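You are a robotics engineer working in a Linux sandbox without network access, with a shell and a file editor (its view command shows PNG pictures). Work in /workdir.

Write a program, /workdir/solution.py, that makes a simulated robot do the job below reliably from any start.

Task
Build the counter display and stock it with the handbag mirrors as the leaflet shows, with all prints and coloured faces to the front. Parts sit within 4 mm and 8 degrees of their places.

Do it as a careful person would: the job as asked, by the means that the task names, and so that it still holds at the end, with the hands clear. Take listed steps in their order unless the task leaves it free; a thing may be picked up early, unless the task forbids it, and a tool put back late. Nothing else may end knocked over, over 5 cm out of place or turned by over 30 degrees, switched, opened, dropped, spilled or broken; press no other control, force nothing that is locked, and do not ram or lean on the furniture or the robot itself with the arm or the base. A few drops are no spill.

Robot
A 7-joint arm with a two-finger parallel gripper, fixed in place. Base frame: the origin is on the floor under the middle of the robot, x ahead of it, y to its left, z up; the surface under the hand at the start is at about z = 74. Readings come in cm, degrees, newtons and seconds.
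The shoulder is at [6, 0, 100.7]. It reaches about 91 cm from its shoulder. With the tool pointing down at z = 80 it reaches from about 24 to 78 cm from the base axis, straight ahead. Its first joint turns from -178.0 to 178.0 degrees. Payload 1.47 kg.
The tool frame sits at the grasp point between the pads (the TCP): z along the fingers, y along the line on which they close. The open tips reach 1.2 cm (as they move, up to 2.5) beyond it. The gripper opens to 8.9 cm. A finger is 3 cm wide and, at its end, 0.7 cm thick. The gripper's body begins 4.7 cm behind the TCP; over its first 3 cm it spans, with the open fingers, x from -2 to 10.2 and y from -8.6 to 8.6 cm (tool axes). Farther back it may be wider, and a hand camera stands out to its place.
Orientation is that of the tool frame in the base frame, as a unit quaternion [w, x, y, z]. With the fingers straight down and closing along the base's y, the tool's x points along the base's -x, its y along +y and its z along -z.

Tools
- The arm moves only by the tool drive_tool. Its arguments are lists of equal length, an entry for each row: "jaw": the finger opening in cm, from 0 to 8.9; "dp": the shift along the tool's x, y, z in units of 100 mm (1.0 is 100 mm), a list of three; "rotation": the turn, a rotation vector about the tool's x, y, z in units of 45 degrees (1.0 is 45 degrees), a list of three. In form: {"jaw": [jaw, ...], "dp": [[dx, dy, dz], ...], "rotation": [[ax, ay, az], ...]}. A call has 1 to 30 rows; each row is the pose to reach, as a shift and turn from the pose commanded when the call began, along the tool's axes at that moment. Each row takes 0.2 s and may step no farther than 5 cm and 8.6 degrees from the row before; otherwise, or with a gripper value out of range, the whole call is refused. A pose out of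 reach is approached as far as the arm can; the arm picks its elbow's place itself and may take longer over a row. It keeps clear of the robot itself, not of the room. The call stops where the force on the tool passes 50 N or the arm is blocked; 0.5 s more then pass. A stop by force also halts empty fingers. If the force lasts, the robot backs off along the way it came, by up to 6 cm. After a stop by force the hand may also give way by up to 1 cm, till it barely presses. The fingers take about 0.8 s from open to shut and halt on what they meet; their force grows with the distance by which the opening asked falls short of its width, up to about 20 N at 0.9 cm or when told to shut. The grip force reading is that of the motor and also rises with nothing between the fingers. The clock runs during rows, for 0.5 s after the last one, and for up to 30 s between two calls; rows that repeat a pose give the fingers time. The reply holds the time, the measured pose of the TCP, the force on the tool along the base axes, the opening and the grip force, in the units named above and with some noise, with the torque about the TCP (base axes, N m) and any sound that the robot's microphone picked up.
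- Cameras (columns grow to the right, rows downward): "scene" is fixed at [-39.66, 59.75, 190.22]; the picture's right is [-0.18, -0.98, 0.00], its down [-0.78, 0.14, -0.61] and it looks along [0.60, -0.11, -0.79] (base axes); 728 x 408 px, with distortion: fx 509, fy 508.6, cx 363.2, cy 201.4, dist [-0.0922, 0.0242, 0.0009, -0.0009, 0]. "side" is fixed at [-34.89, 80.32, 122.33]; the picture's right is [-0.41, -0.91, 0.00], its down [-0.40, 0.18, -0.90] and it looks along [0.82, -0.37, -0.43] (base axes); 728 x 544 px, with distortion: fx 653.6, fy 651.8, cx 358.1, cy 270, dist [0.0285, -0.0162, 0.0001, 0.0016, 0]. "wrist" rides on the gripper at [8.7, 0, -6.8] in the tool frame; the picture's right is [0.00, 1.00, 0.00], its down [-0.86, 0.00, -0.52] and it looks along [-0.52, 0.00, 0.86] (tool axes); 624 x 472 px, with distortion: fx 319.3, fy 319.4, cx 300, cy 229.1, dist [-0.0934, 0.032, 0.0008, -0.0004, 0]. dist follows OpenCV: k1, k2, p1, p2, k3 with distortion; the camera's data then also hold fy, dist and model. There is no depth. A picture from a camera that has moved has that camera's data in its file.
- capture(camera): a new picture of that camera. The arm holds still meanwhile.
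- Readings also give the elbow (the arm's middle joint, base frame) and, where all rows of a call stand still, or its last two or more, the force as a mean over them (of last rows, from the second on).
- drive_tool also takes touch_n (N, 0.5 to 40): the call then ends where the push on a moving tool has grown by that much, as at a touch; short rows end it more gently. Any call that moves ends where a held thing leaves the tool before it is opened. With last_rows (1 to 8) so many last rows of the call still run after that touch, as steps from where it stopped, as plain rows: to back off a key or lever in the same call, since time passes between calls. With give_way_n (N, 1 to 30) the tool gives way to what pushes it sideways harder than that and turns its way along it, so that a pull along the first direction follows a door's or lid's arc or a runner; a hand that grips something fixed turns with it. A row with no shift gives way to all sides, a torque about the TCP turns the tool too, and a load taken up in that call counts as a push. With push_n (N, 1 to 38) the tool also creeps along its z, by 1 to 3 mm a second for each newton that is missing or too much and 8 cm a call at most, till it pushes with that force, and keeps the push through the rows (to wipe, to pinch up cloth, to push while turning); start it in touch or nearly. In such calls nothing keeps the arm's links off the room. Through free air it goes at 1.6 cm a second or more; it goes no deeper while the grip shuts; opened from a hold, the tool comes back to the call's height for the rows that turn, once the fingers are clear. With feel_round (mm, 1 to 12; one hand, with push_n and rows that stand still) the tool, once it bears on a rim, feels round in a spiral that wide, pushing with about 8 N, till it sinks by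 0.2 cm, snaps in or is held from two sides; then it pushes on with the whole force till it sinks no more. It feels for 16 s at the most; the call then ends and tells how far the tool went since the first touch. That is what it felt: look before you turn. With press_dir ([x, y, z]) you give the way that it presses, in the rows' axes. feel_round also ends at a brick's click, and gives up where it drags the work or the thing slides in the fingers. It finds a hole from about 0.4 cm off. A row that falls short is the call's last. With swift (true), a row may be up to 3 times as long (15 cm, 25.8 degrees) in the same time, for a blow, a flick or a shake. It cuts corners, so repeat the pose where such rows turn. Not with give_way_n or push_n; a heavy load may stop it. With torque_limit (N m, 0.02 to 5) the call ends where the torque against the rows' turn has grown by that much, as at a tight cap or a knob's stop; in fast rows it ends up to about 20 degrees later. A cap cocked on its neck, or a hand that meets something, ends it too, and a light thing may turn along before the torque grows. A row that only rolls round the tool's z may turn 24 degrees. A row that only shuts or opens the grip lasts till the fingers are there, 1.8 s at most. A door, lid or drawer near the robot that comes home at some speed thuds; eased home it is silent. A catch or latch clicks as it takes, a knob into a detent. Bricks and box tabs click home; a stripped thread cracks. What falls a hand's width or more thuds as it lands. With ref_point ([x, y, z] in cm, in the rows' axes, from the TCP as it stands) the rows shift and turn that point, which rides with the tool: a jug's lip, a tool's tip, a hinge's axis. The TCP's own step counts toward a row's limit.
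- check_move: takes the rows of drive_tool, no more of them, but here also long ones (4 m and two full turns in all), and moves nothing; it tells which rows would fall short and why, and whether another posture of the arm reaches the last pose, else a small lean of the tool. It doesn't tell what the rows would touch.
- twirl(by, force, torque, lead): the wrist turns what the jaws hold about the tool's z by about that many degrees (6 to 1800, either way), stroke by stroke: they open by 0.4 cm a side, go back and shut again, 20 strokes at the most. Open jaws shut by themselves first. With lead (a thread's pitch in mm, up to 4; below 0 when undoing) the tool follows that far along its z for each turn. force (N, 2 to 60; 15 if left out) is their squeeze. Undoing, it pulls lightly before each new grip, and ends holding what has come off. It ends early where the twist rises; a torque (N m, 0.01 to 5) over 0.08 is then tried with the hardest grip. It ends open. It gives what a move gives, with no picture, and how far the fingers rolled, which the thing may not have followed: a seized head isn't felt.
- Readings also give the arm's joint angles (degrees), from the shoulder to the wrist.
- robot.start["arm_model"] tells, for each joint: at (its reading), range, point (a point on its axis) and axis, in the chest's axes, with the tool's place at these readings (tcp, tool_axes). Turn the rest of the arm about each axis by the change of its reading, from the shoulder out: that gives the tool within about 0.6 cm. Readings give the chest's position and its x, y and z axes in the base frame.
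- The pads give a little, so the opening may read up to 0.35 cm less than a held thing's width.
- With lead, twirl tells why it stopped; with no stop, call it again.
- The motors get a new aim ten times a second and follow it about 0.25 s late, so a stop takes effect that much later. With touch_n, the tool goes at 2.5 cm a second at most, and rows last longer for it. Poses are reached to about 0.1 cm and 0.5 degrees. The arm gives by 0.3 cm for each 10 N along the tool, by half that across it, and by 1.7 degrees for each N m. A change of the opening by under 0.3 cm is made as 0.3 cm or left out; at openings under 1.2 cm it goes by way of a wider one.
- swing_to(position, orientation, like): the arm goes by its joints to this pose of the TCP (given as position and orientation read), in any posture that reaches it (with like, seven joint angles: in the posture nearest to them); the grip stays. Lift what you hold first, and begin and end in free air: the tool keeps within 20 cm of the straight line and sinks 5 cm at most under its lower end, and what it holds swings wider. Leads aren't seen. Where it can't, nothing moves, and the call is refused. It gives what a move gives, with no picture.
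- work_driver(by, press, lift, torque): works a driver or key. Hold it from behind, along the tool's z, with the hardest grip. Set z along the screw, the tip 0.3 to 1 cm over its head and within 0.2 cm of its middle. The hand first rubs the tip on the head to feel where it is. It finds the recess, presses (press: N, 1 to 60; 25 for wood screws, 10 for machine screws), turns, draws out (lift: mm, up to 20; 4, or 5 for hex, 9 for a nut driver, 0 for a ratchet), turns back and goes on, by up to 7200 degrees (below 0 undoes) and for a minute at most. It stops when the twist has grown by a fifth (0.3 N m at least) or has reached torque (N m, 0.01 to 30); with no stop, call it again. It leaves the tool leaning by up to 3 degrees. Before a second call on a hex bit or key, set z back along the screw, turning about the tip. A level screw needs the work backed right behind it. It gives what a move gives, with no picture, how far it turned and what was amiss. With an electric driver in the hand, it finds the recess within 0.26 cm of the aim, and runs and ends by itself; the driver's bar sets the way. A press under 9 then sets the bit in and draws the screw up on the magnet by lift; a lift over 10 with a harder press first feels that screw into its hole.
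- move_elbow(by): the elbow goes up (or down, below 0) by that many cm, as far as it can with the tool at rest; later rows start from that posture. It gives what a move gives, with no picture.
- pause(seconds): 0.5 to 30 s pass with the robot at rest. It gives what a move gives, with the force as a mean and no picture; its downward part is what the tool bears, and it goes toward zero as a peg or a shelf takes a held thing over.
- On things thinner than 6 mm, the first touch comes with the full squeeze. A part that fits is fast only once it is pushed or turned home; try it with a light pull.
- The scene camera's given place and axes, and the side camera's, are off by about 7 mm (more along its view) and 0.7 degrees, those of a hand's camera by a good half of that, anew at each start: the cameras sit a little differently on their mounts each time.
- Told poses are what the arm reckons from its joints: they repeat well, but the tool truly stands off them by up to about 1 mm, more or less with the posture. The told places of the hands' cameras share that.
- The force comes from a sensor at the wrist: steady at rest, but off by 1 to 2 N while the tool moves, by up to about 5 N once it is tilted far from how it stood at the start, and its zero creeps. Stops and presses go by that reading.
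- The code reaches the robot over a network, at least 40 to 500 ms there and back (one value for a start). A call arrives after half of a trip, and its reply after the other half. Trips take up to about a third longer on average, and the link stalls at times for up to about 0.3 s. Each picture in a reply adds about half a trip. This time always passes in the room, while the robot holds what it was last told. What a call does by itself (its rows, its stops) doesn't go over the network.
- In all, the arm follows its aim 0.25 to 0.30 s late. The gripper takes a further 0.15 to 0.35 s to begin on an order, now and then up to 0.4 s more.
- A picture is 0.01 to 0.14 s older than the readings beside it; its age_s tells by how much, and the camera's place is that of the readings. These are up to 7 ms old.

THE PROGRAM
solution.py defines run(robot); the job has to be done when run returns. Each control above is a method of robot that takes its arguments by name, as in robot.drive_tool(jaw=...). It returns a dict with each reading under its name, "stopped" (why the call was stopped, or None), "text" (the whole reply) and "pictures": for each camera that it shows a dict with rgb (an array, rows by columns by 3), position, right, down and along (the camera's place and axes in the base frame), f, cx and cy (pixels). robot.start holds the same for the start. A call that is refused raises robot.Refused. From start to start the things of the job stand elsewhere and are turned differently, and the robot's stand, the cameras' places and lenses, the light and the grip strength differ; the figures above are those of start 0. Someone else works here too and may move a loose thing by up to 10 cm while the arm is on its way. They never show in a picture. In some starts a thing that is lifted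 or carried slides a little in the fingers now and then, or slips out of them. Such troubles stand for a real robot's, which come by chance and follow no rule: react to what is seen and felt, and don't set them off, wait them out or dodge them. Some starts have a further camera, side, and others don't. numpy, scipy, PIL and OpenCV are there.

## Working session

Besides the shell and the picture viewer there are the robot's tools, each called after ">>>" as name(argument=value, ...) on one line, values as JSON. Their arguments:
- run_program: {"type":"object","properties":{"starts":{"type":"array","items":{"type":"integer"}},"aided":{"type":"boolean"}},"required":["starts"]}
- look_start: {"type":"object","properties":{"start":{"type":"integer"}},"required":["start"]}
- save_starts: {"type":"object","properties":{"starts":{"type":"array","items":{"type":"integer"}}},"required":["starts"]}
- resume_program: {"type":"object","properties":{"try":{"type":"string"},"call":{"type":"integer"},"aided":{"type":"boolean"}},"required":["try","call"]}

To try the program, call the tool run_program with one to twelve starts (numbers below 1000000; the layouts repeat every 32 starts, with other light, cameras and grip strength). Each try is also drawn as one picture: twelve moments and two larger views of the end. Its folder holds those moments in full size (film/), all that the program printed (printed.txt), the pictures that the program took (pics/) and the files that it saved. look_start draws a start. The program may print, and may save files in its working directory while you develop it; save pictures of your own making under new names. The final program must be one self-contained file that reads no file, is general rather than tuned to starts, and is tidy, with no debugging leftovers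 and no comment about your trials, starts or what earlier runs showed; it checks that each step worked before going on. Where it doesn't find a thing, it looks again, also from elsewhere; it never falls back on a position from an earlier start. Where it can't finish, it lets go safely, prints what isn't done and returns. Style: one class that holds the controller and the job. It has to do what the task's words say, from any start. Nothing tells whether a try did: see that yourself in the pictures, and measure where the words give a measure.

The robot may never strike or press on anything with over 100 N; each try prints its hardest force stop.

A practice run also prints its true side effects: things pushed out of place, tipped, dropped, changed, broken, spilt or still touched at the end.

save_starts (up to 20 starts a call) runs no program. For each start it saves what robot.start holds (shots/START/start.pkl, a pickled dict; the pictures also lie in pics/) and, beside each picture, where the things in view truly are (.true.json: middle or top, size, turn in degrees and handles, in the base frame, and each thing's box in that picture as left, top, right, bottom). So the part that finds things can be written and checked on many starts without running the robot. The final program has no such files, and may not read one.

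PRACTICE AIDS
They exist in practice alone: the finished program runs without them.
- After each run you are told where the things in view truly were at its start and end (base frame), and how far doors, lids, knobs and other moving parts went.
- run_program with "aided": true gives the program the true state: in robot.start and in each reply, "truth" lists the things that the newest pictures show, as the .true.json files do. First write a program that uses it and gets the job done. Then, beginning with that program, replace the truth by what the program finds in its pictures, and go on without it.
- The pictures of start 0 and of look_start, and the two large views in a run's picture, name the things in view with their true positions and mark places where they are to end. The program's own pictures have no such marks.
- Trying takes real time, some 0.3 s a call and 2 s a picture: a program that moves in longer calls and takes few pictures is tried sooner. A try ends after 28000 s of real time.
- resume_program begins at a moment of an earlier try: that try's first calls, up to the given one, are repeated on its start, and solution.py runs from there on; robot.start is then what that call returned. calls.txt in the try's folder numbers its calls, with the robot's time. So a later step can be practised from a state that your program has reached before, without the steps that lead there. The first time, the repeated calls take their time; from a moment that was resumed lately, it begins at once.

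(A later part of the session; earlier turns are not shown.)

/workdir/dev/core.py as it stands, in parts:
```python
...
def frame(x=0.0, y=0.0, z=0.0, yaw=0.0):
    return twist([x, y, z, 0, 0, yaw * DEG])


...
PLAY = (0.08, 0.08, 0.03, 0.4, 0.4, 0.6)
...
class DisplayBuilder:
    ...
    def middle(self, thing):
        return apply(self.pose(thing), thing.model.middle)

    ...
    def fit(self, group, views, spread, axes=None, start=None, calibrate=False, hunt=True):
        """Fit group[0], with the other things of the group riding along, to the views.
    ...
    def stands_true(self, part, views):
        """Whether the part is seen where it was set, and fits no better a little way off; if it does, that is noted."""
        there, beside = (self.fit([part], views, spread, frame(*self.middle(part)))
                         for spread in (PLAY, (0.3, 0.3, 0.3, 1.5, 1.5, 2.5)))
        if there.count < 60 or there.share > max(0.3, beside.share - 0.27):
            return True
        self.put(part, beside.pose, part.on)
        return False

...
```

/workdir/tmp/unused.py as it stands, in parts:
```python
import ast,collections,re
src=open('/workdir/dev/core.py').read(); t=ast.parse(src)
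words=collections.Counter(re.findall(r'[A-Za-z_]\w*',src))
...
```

```bash
cd /workdir && python3 - <<'E'
p='dev/core.py'
s=open(p).read()
old='''        there, beside = (self.fit([part], views, spread, frame(*self.middle(part)))
                         for spread in (PLAY, (0.3, 0.3, 0.3, 1.5, 1.5, 2.5)))
'''
new='''        there, beside = (self.fit([part], views, spread) for spread in (PLAY, (0.3, 0.3, 0.2, 3, 3, 2.5)))
'''
assert old in s
open(p,'w').write(s.replace(old,new))
E
sed -n 1143,1170p dev/core.py; awk 'length>120' dev/core.py; cat dev/build.sh; cat dev/exp10.py; cat dev/exp8.py; cat dev/hooks.py; python3 tmp/unused.py
```

```text
        self.mislay(thing)
        raise Trouble(f"the {thing.kind} {why}")

    def refresh(self, thing, view):
        """Update the place of a thing that rests on the counter, with all that it carries."""
        fit = self.fit(self.family(thing), [view], (0.25, 0.25, 0.06, 0.15, 0.15, 1.0), frame(*self.middle(thing)))
        if fit.count >= 40:
            if fit.share < thing.least_share:
                self.lose(thing, "is not where it was")
            thing.rel = fit.pose

    def refine(self, part, view):
        """Update the place of a part within the play of its seat; False if the view shows that it is not there."""
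        fit = self.fit(self.family(part), [view], PLAY)
        if fit.count >= 40 and fit.share > 0.45:
            self.put(part, fit.pose, part.on)
        return fit.count < 40 or fit.share >= part.least_share

    def stands_true(self, part, views):
        """Whether the part is seen where it was set, and fits no better a little way off; if it does, that is noted."""
        there, beside = (self.fit([part], views, spread) for spread in (PLAY, (0.3, 0.3, 0.2, 3, 3, 2.5)))
        if there.count < 60 or there.share > max(0.3, beside.share - 0.27):
            return True
        self.put(part, beside.pose, part.on)
        return False

    def track(self, thing, view, shaded=False):
        """Check that a thing is in its place, and update that; shaded by the fingers, it may be too faint to tell."""
#!/bin/bash
cd /workdir
if [ -n "$1" ]; then cat dev/core.py dev/hooks.py dev/$1.py > solution.py; else cp dev/core.py solution.py; fi
python3 -m py_compile solution.py && wc -l solution.py; date

import builtins as _b, sys as _s
_log = open('log.txt', 'w')
def print(*a):
    _b.print(*a, file=_log, flush=True)
    if str(a[0])[:1] == '!' or str(a[0])[:8] in ('Not done', 'The disp', 'Header s', 'Inspecti'): _b.print(*a)
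class Miss(Dev):
    """the first header goes on one pin only; on some starts that is only seen at the inspection"""
    skew = None; done = False; blind = False
    def seat_pose(self, seat):
        p = super().seat_pose(seat)
        return p @ self.skew if self.skew is not None and seat.name == 'header sign' else p
    def insert(self, part, seat, spin):
        if seat.name == 'header sign' and not self.done:
            k = int(abs(self.base.rel[0, 3]) * 10); s = 1 if k % 2 else -1; self.blind = k // 2 % 2 == 1
            self.skew = frame(x=8.5 * s) @ turn('z', 4.2 * s) @ frame(x=-8.5 * s); self.done = True
            print('! skew', s, 'blind', self.blind)
        try: super().insert(part, seat, spin)
        finally: self.skew = None
    def track(self, thing, view, shaded=False):
        if not (self.blind and thing.kind == 'header' and len(self.riders(self.base)) and thing.on is self.base): super().track(thing, view, shaded)
    def stands_true(self, part, views):
        if self.blind and part.kind == 'header':
            if len(views) == 1: return True
            self.blind = False
        return super().stands_true(part, views)
def run(robot):
    b = Miss(robot); b.run(); print('! t', b.last['t'], 'views', b.nv)
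def run(robot):
    b = Dev(robot); b.run(); print('! t', b.last['t'], 'views', b.nv)


# ======== development hooks
import pickle, time, os
np.set_printoptions(precision=3, suppress=True, linewidth=170)
def p6(T):
    d = untwist(T); return np.round(np.r_[d[:3], d[3:] / DEG], 2).tolist()
MID = {'side': 3.85, 'step': 0.9, 'post': 9.65, 'ticket': 1.6, 'header': 2.75}
class Spy:
    def __init__(s, robot, b): s._r, s._b = robot, b
    def __getattr__(s, k): return getattr(s._r, k)
    def capture(s, **k):
        s._b.shot = s._r.capture(**k); return s._b.shot
    def swing_to(s, **k):
        q0, t0 = np.round(s._b.joints / DEG).tolist(), s._b.last['t']
        try: r = s._r.swing_to(**k)
        except s._r.Refused as e:
            print('   swing REFUSED', str(e)[:200], q0, np.round(k['like']).tolist(), np.round(s._b.tool[:3, 3]).tolist(), np.round(k['position']).tolist()); raise
        d = np.abs(np.array(r['joint angles']) - k['like']).max()
        if d > 6 or r['t'] - t0 > 7: print('   swing OFF', round(d), 'dt', round(r['t'] - t0, 1), q0, np.round(k['like']).tolist(), np.round(r['joint angles']).tolist())
        return r
class Dev(DisplayBuilder):
    nv = 0
    def __init__(self, robot):
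        super().__init__(robot); self.robot = Spy(robot, self)
    def take_reply(self, r):
        self.last = r; self.force = np.array(r.get("mean force", r["ft_force"]))
        extra = [l for l in r['text'].split('\n') if l.split(':')[0] not in r or 'sound' in l.split(':')[0] or 'heard' in l]
        if extra or r['stopped']: print('   reply t', r['t'], (r['stopped'] or '')[:70], extra)
        return super().take_reply(r)
    def glide(self, goal, pace=3.0, **o):
        r = super().glide(goal, pace, **o)
        if ('touch_n' in o or 'push_n' in o) and getattr(self, 'verbose', 1): print('     glide', pace, o, 'err', p6(frame(*(self.tool[:3,3]-goal[:3,3])) @ twist(np.r_[0,0,0,untwist(self.tool @ inv(goal))[3:]])), 'F', self.force)
        return r
    def plan_for(self, seat):
        t0 = time.time(); p = super().plan_for(seat)
        if p is None: return p
        G = p.start.pose @ p.grip.tool; E = p.end.pose @ p.grip.tool
        print(f" plan {p.part.kind} -> {p.end.name} cost {p.cost:.2f} pinch {p6(p.grip.tool @ p.grip.pinch)[:3]} w {p.grip.width} gcost {p.grip.cost} look {np.round(p.grip.tool[:3,0],2)} z {np.round(p.grip.tool[:3,2],2)} worldz {np.round(G[:3,2],2)} -> {np.round(E[:3,2],2)} open {p.grip.opening} {time.time()-t0:.1f}s")
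        return p
    def drag(self, part, tool, shift):
        print(f"  nudge {part.kind} {np.round(shift, 1).tolist()} from {np.round(self.middle(part), 1).tolist()} tilt {np.arccos(min(1, -tool[2, 2])) / DEG:.0f}"); super().drag(part, tool, shift)
    def fill(self, seat):
        print('\n==', seat.name, 't', self.last['t']); super().fill(seat)
    def inspect(self):
        print('\n== inspect', 't', self.last['t']); super().inspect()
    def search(self, thing, views, centre, radius):
        q = getattr(self, 'quiet', 0); self.quiet = 1; t0 = time.time(); r = super().search(thing, views, centre, radius); self.quiet = q
        print(f"  search {thing.kind} r {radius} v{[v.n for v in views]} share {r.share:.2f} n {r.count} {p6(r.pose)} {time.time()-t0:.1f}s {self.true_off(thing, r.pose, views)}"); return r
    def true_off(self, thing, pose, views):
        T = [t for v in views for t in (getattr(v, 'truth', None) or [])]
        if not T: return ''
        c = apply(pose, [0, 0, MID.get(thing.kind, 3.0)]); t = min(T, key=lambda t: np.linalg.norm(c - t['centre']))
        return f"TRUE {t['name']} off {np.round(t['centre'] - c, 2)} tilt {t['tilt']} vs {np.arccos(min(1, pose[2, 2])) / DEG:.0f}"
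    def right_way_round(self, thing, views):
        self.quiet = 1; r = super().right_way_round(thing, views); self.quiet = 0
        print(f"  found? {thing.kind} v{[v.n for v in views]} share {r.share:.2f} n {r.count} {p6(r.pose)} {self.true_off(thing, r.pose, views)}"); return r
    def set_jaw(self, o):
        super().set_jaw(o)
        if o == 0: print('     shut', self.gap, self.last['grip_force'], self.force)
    def insert(self, part, seat, spin):
        super().insert(part, seat, spin); print('     seated', p6(inv(self.seat_pose(seat) @ spin) @ self.pose(part)))
    def snap(self):
        v = super().snap(); rep = self.shot; v.n = self.nv; self.nv += 1
        T = rep.get('truth'); T = v.truth = T if T is None or isinstance(T, list) else T['things']
        if T and self.riders(self.hand):
            p = self.riders(self.hand)[0]; c = apply(self.pose(p), [0, 0, MID.get(p.kind, 3.0)])
            t = min(T, key=lambda t: np.linalg.norm(c - t['centre']))
            print(f"     TRUTH v{v.n} {t['name']} off(tool axes) {np.round((t['centre'] - c) @ self.tool[:3, :3], 2)} dz {t['centre'][2] - c[2]:.2f} tilt {t['tilt']} vs {np.arccos(min(1, self.pose(p)[2, 2])) / DEG:.0f} yaw {(t['yaw'] - heading(self.pose(p)[:, 0]) + 90) % 180 - 90:.0f} gap {self.gap}")
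        os.makedirs('v', exist_ok=True)
        ix = lambda t: None if t is None else -1 if t is self.hand else [i for i, u in enumerate(self.things) if u is t][0]
        pickle.dump(dict(view={k: x for k, x in vars(v).items() if k not in ('linear', 'maps')}, mount=self.mount_error, table=self.table, t=self.last['t'],
                         things=[(t.kind, t.rel, ix(t.on), t.placed) for t in self.things]), open(f'v/{v.n:03d}.pkl', 'wb'))
        return v
    def fit(self, group, views, spread, axes=None, start=None, calibrate=False, hunt=True):
        t0 = time.time(); th = group[0]
        before = start if start is not None else th.rel if th.on is self.hand else self.pose(th)
        r = super().fit(group, views, spread, axes, start, calibrate, hunt)
        ax = before if axes is None else axes
        if getattr(self, 'quiet', 0): return r
        print(f"   fit {th.kind}{'*' if th.on is self.hand else ''}+{len(group)-1} v{[getattr(v,'n',-1) for v in views]} share {r.share:.2f} n {r.count} d {p6(inv(ax) @ r.pose @ inv(before) @ ax)} {time.time()-t0:.1f}s")
        return r
    def locate(self, thing, views, *a, **k):
        self.quiet = 1; t0 = time.time(); r = super().locate(thing, views, *a, **k); self.quiet = 0
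        print('  locate', thing.kind, r, p6(thing.rel), f'{time.time()-t0:.1f}s'); return r

import builtins as _b, sys as _s
_log = open('log.txt', 'w')
def print(*a):
    _b.print(*a, file=_log, flush=True)
    if str(a[0])[:1] == '!' or str(a[0])[:8] in ('Not done', 'The disp'): _b.print(*a)
unused def __init__
colour_map {'total'}
```

```bash
cd /workdir && dev/build.sh exp10
```

```text
1964 solution.py
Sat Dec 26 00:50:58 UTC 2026
```

>>> run_program(starts=[242,244,245,215,216,217], aided=true)

```text
start 242: the program ran to its end; ended at 1049 s after 585 calls; force stops 0; side effects: none; picture: runs/033_start242/film.png
truly, at the start (base frame, cm): display base middle [47.8, 35.5, 75.0], turned -43.0 degrees; stepped side middle [30.8, 60.6, 80.4], turned -26.0 degrees; sign post middle [25.4, 62.1, 84.3], turned 154.0 degrees; stepped side middle [35.3, 58.4, 80.4], turned -26.0 degrees; sign post middle [24.6, 67.8, 84.3], turned 154.0 degrees; slotted step middle [41.4, 11.7, 74.9], turned -52.0 degrees; slotted step middle [58.8, 4.4, 74.9], turned -42.0 degrees; slotted step middle [66.9, 10.7, 74.9], turned -38.0 degrees; header sign middle [75.2, 25.1, 77.2], turned -50.0 degrees; price ticket middle [71.6, 22.1, 76.5], turned -50.0 degrees; handbag mirror middle [8.0, 48.5, 77.6], turned -57.0 degrees; handbag mirror middle [11.5, 50.8, 77.6], turned -57.0 degrees; handbag mirror middle [15.0, 53.1, 77.6], turned -57.0 degrees; handbag mirror middle [15.6, 44.5, 77.6], turned -57.0 degrees; handbag mirror middle [19.1, 46.9, 77.6], turned -57.0 degrees; handbag mirror middle [12.1, 42.2, 77.6], turned -57.0 degrees
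truly, at the end (base frame, cm): display base middle [47.8, 35.5, 75.0], turned -43.0 degrees; stepped side middle [55.9, 27.8, 80.1], turned -43.0 degrees; sign post middle [47.0, 47.2, 84.4], turned 137.0 degrees; stepped side middle [39.6, 43.2, 80.1], turned -43.0 degrees; sign post middle [59.4, 35.5, 84.4], turned 137.0 degrees; slotted step middle [44.9, 32.5, 79.0], turned 137.0 degrees; slotted step middle [47.7, 35.5, 82.0], turned 137.0 degrees; slotted step middle [50.6, 38.6, 85.0], turned 137.0 degrees; header sign middle [53.2, 41.3, 93.9], turned -43.0 degrees; price ticket middle [42.1, 29.6, 76.8], turned -44.0 degrees; handbag mirror middle [50.5, 38.6, 87.7], turned -43.0 degrees; handbag mirror middle [55.4, 34.0, 87.7], turned -43.0 degrees; handbag mirror middle [45.6, 43.2, 87.7], turned -43.0 degrees; handbag mirror middle [42.8, 40.1, 84.7], turned -44.0 degrees; handbag mirror middle [49.6, 27.9, 81.7], turned -44.0 degrees; handbag mirror middle [52.6, 30.9, 84.7], turned -43.0 degrees
! skew 1 blind False
Header sign: the header is not in its place.
The display is built and stocked.
! t 1048.7 views 143

start 244: the program ran to its end; ended at 1210 s after 629 calls; force stops 0; side effects: none; picture: runs/033_start244/film.png
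truly, at the start (base frame, cm): display base middle [43.2, -1.0, 75.0], turned 88.0 degrees; stepped side middle [59.0, 32.3, 80.4], turned -102.0 degrees; sign post middle [59.1, 37.9, 84.3], turned 78.0 degrees; stepped side middle [58.0, 27.4, 80.4], turned -102.0 degrees; sign post middle [64.5, 40.1, 84.3], turned 78.0 degrees; slotted step middle [31.6, -29.3, 74.9], turned -91.0 degrees; slotted step middle [37.7, -32.5, 74.9], turned -89.0 degrees; slotted step middle [46.9, -31.4, 74.9], turned -87.0 degrees; header sign middle [66.6, -28.8, 76.7], turned 101.0 degrees; price ticket middle [58.2, -32.4, 76.5], turned -84.0 degrees; handbag mirror middle [33.0, 36.5, 77.6], turned -78.0 degrees; handbag mirror middle [37.2, 37.4, 77.6], turned -78.0 degrees; handbag mirror middle [41.3, 38.2, 77.6], turned -78.0 degrees; handbag mirror middle [38.7, 30.1, 77.6], turned -78.0 degrees; handbag mirror middle [42.8, 30.9, 77.6], turned -78.0 degrees; handbag mirror middle [34.6, 29.2, 77.6], turned -78.0 degrees
truly, at the end (base frame, cm): display base middle [43.2, -1.0, 75.0], turned 88.0 degrees; stepped side middle [43.6, 10.1, 80.1], turned 88.0 degrees; sign post middle [34.9, -9.3, 84.4], turned 148.0 degrees; stepped side middle [42.8, -12.2, 80.1], turned 88.0 degrees; sign post middle [35.5, 7.8, 84.4], turned 28.0 degrees; slotted step middle [38.9, -0.9, 85.0], turned -92.0 degrees; slotted step middle [47.3, -1.2, 79.0], turned 88.0 degrees; slotted step middle [43.1, -1.1, 82.0], turned 88.0 degrees; header sign middle [35.2, -0.7, 93.9], turned 88.0 degrees; price ticket middle [51.4, -1.3, 76.8], turned 88.0 degrees; handbag mirror middle [39.0, -0.9, 87.7], turned 88.0 degrees; handbag mirror middle [39.1, 5.8, 87.7], turned 89.0 degrees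; handbag mirror middle [38.8, -7.6, 87.7], turned 89.0 degrees; handbag mirror middle [42.9, -7.8, 84.7], turned 88.0 degrees; handbag mirror middle [43.2, -1.1, 84.7], turned 88.0 degrees; handbag mirror middle [43.4, 5.6, 84.7], turned 88.0 degrees
! skew 1 blind True
Inspection: the header sign is not in its place.
The display is built and stocked.
! t 1210.3 views 159

start 245: the program ran to its end; ended at 1144 s after 623 calls; force stops 0; side effects: none; picture: runs/033_start245/film.png
truly, at the start (base frame, cm): display base middle [49.8, 0.7, 75.0], turned -29.0 degrees; stepped side middle [53.9, 31.9, 80.4], turned -76.0 degrees; sign post middle [51.6, 36.9, 84.3], turned 104.0 degrees; stepped side middle [55.2, 27.0, 80.4], turned -76.0 degrees; sign post middle [55.5, 41.2, 84.3], turned 104.0 degrees; slotted step middle [28.9, -0.1, 74.9], turned 93.0 degrees; slotted step middle [31.1, -29.9, 74.9], turned -87.0 degrees; slotted step middle [40.9, -33.2, 74.9], turned -95.0 degrees; header sign middle [65.2, -26.2, 76.7], turned -83.0 degrees; price ticket middle [50.4, -33.9, 76.5], turned -78.0 degrees; handbag mirror middle [30.8, 39.0, 77.6], turned -100.0 degrees; handbag mirror middle [35.0, 38.2, 77.6], turned -100.0 degrees; handbag mirror middle [39.1, 37.5, 77.6], turned -100.0 degrees; handbag mirror middle [33.7, 30.9, 77.6], turned -100.0 degrees; handbag mirror middle [37.8, 30.1, 77.6], turned -100.0 degrees; handbag mirror middle [29.5, 31.6, 77.6], turned -100.0 degrees
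truly, at the end (base frame, cm): display base middle [49.8, 0.7, 75.0], turned -29.0 degrees; stepped side middle [59.7, -4.6, 80.1], turned -29.0 degrees; sign post middle [46.1, 11.8, 84.4], turned -119.0 degrees; stepped side middle [40.0, 6.0, 80.1], turned -29.0 degrees; sign post middle [61.1, 3.7, 84.4], turned 151.0 degrees; slotted step middle [51.9, 4.4, 85.0], turned 151.0 degrees; slotted step middle [49.9, 0.8, 82.0], turned -29.0 degrees; slotted step middle [47.9, -2.9, 79.0], turned 151.0 degrees; header sign middle [53.7, 7.7, 93.9], turned -28.0 degrees; price ticket middle [45.9, -6.5, 76.8], turned -29.0 degrees; handbag mirror middle [55.9, -2.4, 84.7], turned -29.0 degrees; handbag mirror middle [57.9, 1.2, 87.7], turned -28.0 degrees; handbag mirror middle [46.1, 7.6, 87.7], turned -28.0 degrees; handbag mirror middle [44.1, 4.0, 84.7], turned -28.0 degrees; handbag mirror middle [50.0, 0.8, 84.7], turned -28.0 degrees; handbag mirror middle [52.0, 4.4, 87.7], turned -28.0 degrees
! skew -1 blind True
Inspection: the header sign is not in its place.
The display is built and stocked.
! t 1143.6 views 158

start 215: the program ran to its end; ended at 1167 s after 679 calls; force stops 0; side effects: none; picture: runs/033_start215/film.png
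truly, at the start (base frame, cm): display base middle [45.7, 5.3, 75.0], turned -10.0 degrees; stepped side middle [58.0, 32.6, 80.4], turned -97.0 degrees; sign post middle [57.6, 38.2, 84.3], turned 83.0 degrees; stepped side middle [57.4, 27.7, 80.4], turned -97.0 degrees; sign post middle [62.7, 40.8, 84.3], turned 83.0 degrees; slotted step middle [25.6, -17.2, 74.9], turned 93.0 degrees; slotted step middle [34.2, -28.5, 74.9], turned -90.0 degrees; slotted step middle [40.7, -26.1, 74.9], turned -89.0 degrees; header sign middle [61.6, -25.2, 76.7], turned 102.0 degrees; price ticket middle [49.3, -20.5, 76.5], turned -94.0 degrees; handbag mirror middle [27.8, 42.4, 77.6], turned -87.0 degrees; handbag mirror middle [32.0, 42.7, 77.6], turned -87.0 degrees; handbag mirror middle [36.2, 42.9, 77.6], turned -87.0 degrees; handbag mirror middle [32.4, 35.2, 77.6], turned -87.0 degrees; handbag mirror middle [36.6, 35.5, 77.6], turned -87.0 degrees; handbag mirror middle [28.2, 35.0, 77.6], turned -87.0 degrees
truly, at the end (base frame, cm): display base middle [45.7, 5.3, 75.0], turned -10.0 degrees; stepped side middle [56.7, 3.2, 80.1], turned -10.0 degrees; sign post middle [38.7, 14.7, 84.4], turned 148.0 degrees; stepped side middle [34.7, 7.3, 80.1], turned -10.0 degrees; sign post middle [55.5, 11.6, 84.4], turned 20.0 degrees; slotted step middle [46.5, 9.3, 85.0], turned -10.0 degrees; slotted step middle [45.7, 5.2, 82.0], turned 170.0 degrees; slotted step middle [45.0, 1.1, 79.0], turned 170.0 degrees; header sign middle [47.1, 13.1, 93.9], turned -10.0 degrees; price ticket middle [44.2, -2.8, 76.8], turned -10.0 degrees; handbag mirror middle [46.5, 9.2, 87.7], turned -10.0 degrees; handbag mirror middle [45.0, 1.1, 81.7], turned -10.0 degrees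; handbag mirror middle [45.7, 5.1, 84.7], turned -10.0 degrees; handbag mirror middle [39.1, 6.4, 84.7], turned -11.0 degrees; handbag mirror middle [51.6, -0.1, 81.7], turned -11.0 degrees; handbag mirror middle [52.3, 3.9, 84.7], turned -10.0 degrees
! skew -1 blind False
Inspection: the left post is not in its place.
Inspection: the header sign is not in its place.
The display is built and stocked.
! t 1167.1 views 167

start 216: the program ran to its end; ended at 1266 s after 676 calls; force stops 0; side effects: none; picture: runs/033_start216/film.png
truly, at the start (base frame, cm): display base middle [43.5, 44.7, 75.0], turned 55.0 degrees; stepped side middle [33.4, 67.3, 80.4], turned -49.0 degrees; sign post middle [29.0, 70.8, 84.3], turned 131.0 degrees; stepped side middle [36.6, 63.5, 80.4], turned -49.0 degrees; sign post middle [30.6, 76.4, 84.3], turned 131.0 degrees; slotted step middle [45.0, 12.0, 74.9], turned -34.0 degrees; slotted step middle [57.1, 12.1, 74.9], turned -48.0 degrees; slotted step middle [63.1, 19.8, 74.9], turned -46.0 degrees; header sign middle [69.4, 32.2, 77.2], turned -30.0 degrees; price ticket middle [67.1, 28.1, 76.5], turned -30.0 degrees; handbag mirror middle [5.9, 61.2, 77.6], turned -45.0 degrees; handbag mirror middle [8.9, 64.2, 77.6], turned -45.0 degrees; handbag mirror middle [11.9, 67.2, 77.6], turned -45.0 degrees; handbag mirror middle [14.2, 58.9, 77.6], turned -45.0 degrees; handbag mirror middle [17.2, 61.9, 77.6], turned -45.0 degrees; handbag mirror middle [11.2, 55.9, 77.6], turned -45.0 degrees
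truly, at the end (base frame, cm): display base middle [43.5, 44.7, 75.0], turned 55.0 degrees; stepped side middle [49.9, 54.0, 80.1], turned 55.0 degrees; sign post middle [32.1, 42.3, 84.4], turned 25.0 degrees; stepped side middle [37.1, 35.6, 80.1], turned 55.0 degrees; sign post middle [41.9, 56.3, 84.4], turned 59.0 degrees; slotted step middle [47.0, 42.4, 79.0], turned 55.0 degrees; slotted step middle [43.5, 44.8, 82.0], turned -125.0 degrees; slotted step middle [40.1, 47.3, 85.0], turned -125.0 degrees; header sign middle [37.0, 49.4, 93.9], turned 55.0 degrees; price ticket middle [50.2, 40.1, 76.8], turned 55.0 degrees; handbag mirror middle [40.1, 47.4, 87.7], turned 55.0 degrees; handbag mirror middle [43.9, 52.9, 87.7], turned 55.0 degrees; handbag mirror middle [43.6, 44.9, 84.7], turned 55.0 degrees; handbag mirror middle [39.7, 39.5, 84.7], turned 55.0 degrees; handbag mirror middle [36.3, 41.8, 87.7], turned 55.0 degrees; handbag mirror middle [47.4, 50.4, 84.7], turned 55.0 degrees
! skew -1 blind True
Inspection: the header sign is not in its place.
The display is built and stocked.
! t 1266.2 views 167

start 217: the program ran to its end; ended at 1208 s after 675 calls; force stops 0; side effects: none; picture: runs/033_start217/film.png
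truly, at the start (base frame, cm): display base middle [44.3, 33.6, 75.0], turned 30.0 degrees; stepped side middle [32.6, 58.5, 80.4], turned -65.0 degrees; sign post middle [29.4, 63.1, 84.3], turned 115.0 degrees; stepped side middle [34.7, 54.0, 80.4], turned -65.0 degrees; sign post middle [32.4, 68.0, 84.3], turned 115.0 degrees; slotted step middle [52.0, 0.5, 74.9], turned -46.0 degrees; slotted step middle [62.3, 1.7, 74.9], turned -46.0 degrees; slotted step middle [63.8, 9.3, 74.9], turned -40.0 degrees; header sign middle [64.5, 39.7, 76.7], turned 135.0 degrees; price ticket middle [77.1, 14.0, 76.5], turned -7.0 degrees; handbag mirror middle [9.5, 48.0, 77.6], turned -39.0 degrees; handbag mirror middle [12.1, 51.2, 77.6], turned -39.0 degrees; handbag mirror middle [14.8, 54.5, 77.6], turned -39.0 degrees; handbag mirror middle [17.9, 46.5, 77.6], turned -39.0 degrees; handbag mirror middle [20.6, 49.7, 77.6], turned -39.0 degrees; handbag mirror middle [15.3, 43.2, 77.6], turned -39.0 degrees
truly, at the end (base frame, cm): display base middle [44.3, 33.6, 75.0], turned 30.0 degrees; stepped side middle [54.1, 39.2, 80.1], turned 30.0 degrees; sign post middle [33.0, 36.3, 84.4], turned 90.0 degrees; stepped side middle [34.6, 28.1, 80.1], turned 30.0 degrees; sign post middle [47.7, 44.7, 84.4], turned 0.0 degrees; slotted step middle [44.4, 33.7, 82.0], turned -150.0 degrees; slotted step middle [46.5, 30.0, 79.0], turned -150.0 degrees; slotted step middle [42.3, 37.3, 85.0], turned 30.0 degrees; header sign middle [40.4, 40.5, 93.9], turned 30.0 degrees; price ticket middle [48.4, 26.5, 76.8], turned 30.0 degrees; handbag mirror middle [42.4, 37.3, 87.7], turned 30.0 degrees; handbag mirror middle [48.1, 40.7, 87.7], turned 31.0 degrees; handbag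 mirror middle [36.5, 34.0, 87.7], turned 29.0 degrees; handbag mirror middle [38.6, 30.4, 84.7], turned 30.0 degrees; handbag mirror middle [44.4, 33.6, 84.7], turned 30.0 degrees; handbag mirror middle [50.3, 37.0, 84.7], turned 30.0 degrees
! skew 1 blind False
Inspection: the header sign is not in its place.
The display is built and stocked.
! t 1208.0 views 167
```

```bash
cd /workdir && ls runs/033_start215 runs/033_start215/film | head -40; cat runs/033_start215/printed.txt | head; grep -n -v "^   fit\|^     glide\|TRUTH" runs/033_start215/log.txt | sed -n '/header sign/,/mirror of the top/p' | cut -c1-220 | head -70
```

```text
runs/033_start215:
calls.txt
film
film.png
log.txt
pics
printed.txt
solution.py
v

runs/033_start215/film:
00_0s.png
01_48s.png
02_85s.png
03_124s.png
04_176s.png
05_250s.png
06_387s.png
07_561s.png
08_735s.png
09_863s.png
10_1011s.png
11_1167s.png
! skew -1 blind False
Inspection: the left post is not in its place.
Inspection: the header sign is not in its place.
The display is built and stocked.
! t 1167.1 views 167
282:== header sign t 383.7
283: plan header -> header sign cost 0.14 pinch [0.0, 0.0, 4.2] w 0.5 gcost 0.0 look [-1.  0. -0.] z [ 0.  0. -1.] worldz [ 0.01  0.   -1.  ] -> [ 0. -0. -1.] open 2.6 0.1s
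287:     shut 0.49 24.9 [-0.27  0.29 -0.27]
291:! skew -1 blind False
307:   reply t 423.6 stopped in row 17: the force on the tool changed by as much as was ask []
309:     seated [0.06, 0.03, -0.19, 0.1, 0.37, 0.06]
314:
315:== inspect t 426.8
329:Inspection: the left post is not in its place.
336:Inspection: the header sign is not in its place.
337:
338:== left post t 440.6
339:  search post r 12 v[71, 72, 73, 74] share 0.64 n 431 [38.72, 14.55, 74.97, 0.67, 6.7, -9.88] 20.8s TRUE sign post off [-0.03  0.06 -0.05] tilt 7 vs 7
340:  search post r 3 v[75, 76, 77, 78] share 0.72 n 464 [38.74, 14.69, 74.89, 1.35, 6.55, -9.94] 19.1s TRUE sign post off [-0.02  0.03  0.02] tilt 7 vs 7
341:  found? post v[75, 76, 77, 78] share 0.72 n 468 [38.77, 14.69, 75.11, 5.73, 4.23, 72.83] TRUE sign post off [-0.04  0.04 -0.19] tilt 7 vs 7
342:  search header r 12 v[79, 80, 81, 82] share 0.88 n 584 [48.53, 11.86, 89.49, 1.03, 11.28, -15.77] 23.7s TRUE header sign off [ 0.04 -0.04  0.02] tilt 11 vs 11
343:   swing OFF 6 dt 20.0 [18.0, -8.0, -0.0, 114.0, -5.0, 86.0, 161.0] [18.0, -2.0, 0.0, 100.0, 2.0, 80.0, -47.0] [24.0, -2.0, -5.0, 100.0, 2.0, 80.0, -47.0]
344:  search header r 3 v[83, 84, 85, 86] share 0.91 n 631 [48.55, 11.88, 89.45, 1.1, 11.25, -15.78] 20.8s TRUE header sign off [ 0.03 -0.05  0.06] tilt 11 vs 11
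345:  found? header v[83, 84, 85, 86] share 0.91 n 631 [48.55, 11.88, 89.44, 1.1, 11.26, -15.78] TRUE header sign off [ 0.03 -0.05  0.06] tilt 11 vs 11
349:     shut 0.49 24.4 [-0.67  0.23  0.03]
365:   reply t 621.0 stopped in row 8: the force on the tool changed by as much as was aske []
367:     seated [0.01, -0.04, -0.1, 0.11, 0.47, -0.23]
371: plan post -> left post cost 0.31 pinch [0.0, 0.0, 14.4] w 1.4 gcost 0.0 look [-1.  0. -0.] z [ 0.  0. -1.] worldz [-0.11  0.03 -0.99] -> [ 0.  0. -1.] open 3.2 0.1s
375:     shut 1.4 25.9 [-0.56  0.25  0.21]
399:   reply t 661.5 stopped in row 20: the force on the tool changed by as much as was ask []
401:     seated [0.04, 0.01, 0.27, 0.12, -0.05, 0.25]
406:
407:== header sign t 664.9
408: plan header -> header sign cost 0.16 pinch [0.0, 0.0, 4.2] w 0.5 gcost 0.0 look [-1.  0. -0.] z [ 0.  0. -1.] worldz [ 0. -0. -1.] -> [ 0. -0. -1.] open 2.6 0.0s
412:     shut 0.49 24.6 [-0.58  0.23 -0.02]
434:   reply t 709.7 stopped in row 15: the force on the tool changed by as much as was ask []
436:     seated [0.07, 0.0, 0.02, -0.14, -0.54, -0.2]
441:
442:== inspect t 713.2
462:
463:== pink mirror of the top row t 727.3
```

```bash
cd /workdir && python3 dev/st.py 33 | cut -c1-500; grep -c "no clear way" runs/033_*/log.txt
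```

```text
## 033_start215
   ins <left post is not in its place.> <header sign is not in its place.>
## 033_start216
   ins <header sign is not in its place.>
   blumid >seat c1 w3.4g0 <blue slipped out of fingers.> F(v113 0.67 0.2 0:2) >seat c1 w3.4g0
   pinbot >seat c0 w3.4g0 <pink slipped out of fingers.> F(v153 0.62 18.6 0:3) >seat c1 w3.4g0
## 033_start217
   botste >seat c1 w3.6g0 <step is not where it was.> F(v31 0.95 0.2 0:0) >seat c1 w3.6g0
   ins <header sign is not in its place.>
   yelbot >seat c1 w3.4g0 <yellow slipped out of fingers.> F(v141 0.73 13.8 0:3) >seat c1 w3.4g0
## 033_start242
   heasig >seat c1 w0.5g0 <header is not in its place.> F(v71 0.85 0.1 0:0) >seat c0 w0.5g0
## 033_start244
   topste >seat c1 w3.6g0 <step is not where it was.> F(v43 0.93 0.1 0:0) >seat c1 w3.6g0
   ins <header sign is not in its place.>
## 033_start245
   midste >seat c1 w3.6g0 <step slipped out of fingers.> F(v37 0.83 0.2 0:0) >seat c1 w3.6g0
   ins <header sign is not in its place.>
runs/033_start215/log.txt:0
runs/033_start216/log.txt:0
runs/033_start217/log.txt:0
runs/033_start242/log.txt:0
runs/033_start244/log.txt:0
runs/033_start245/log.txt:0
```

```bash
cd /workdir && cp dev/core.py dev/core_034.py && dev/build.sh && cmp solution.py dev/core.py && echo same
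```

```text
1845 solution.py
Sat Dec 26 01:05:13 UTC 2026
same
```

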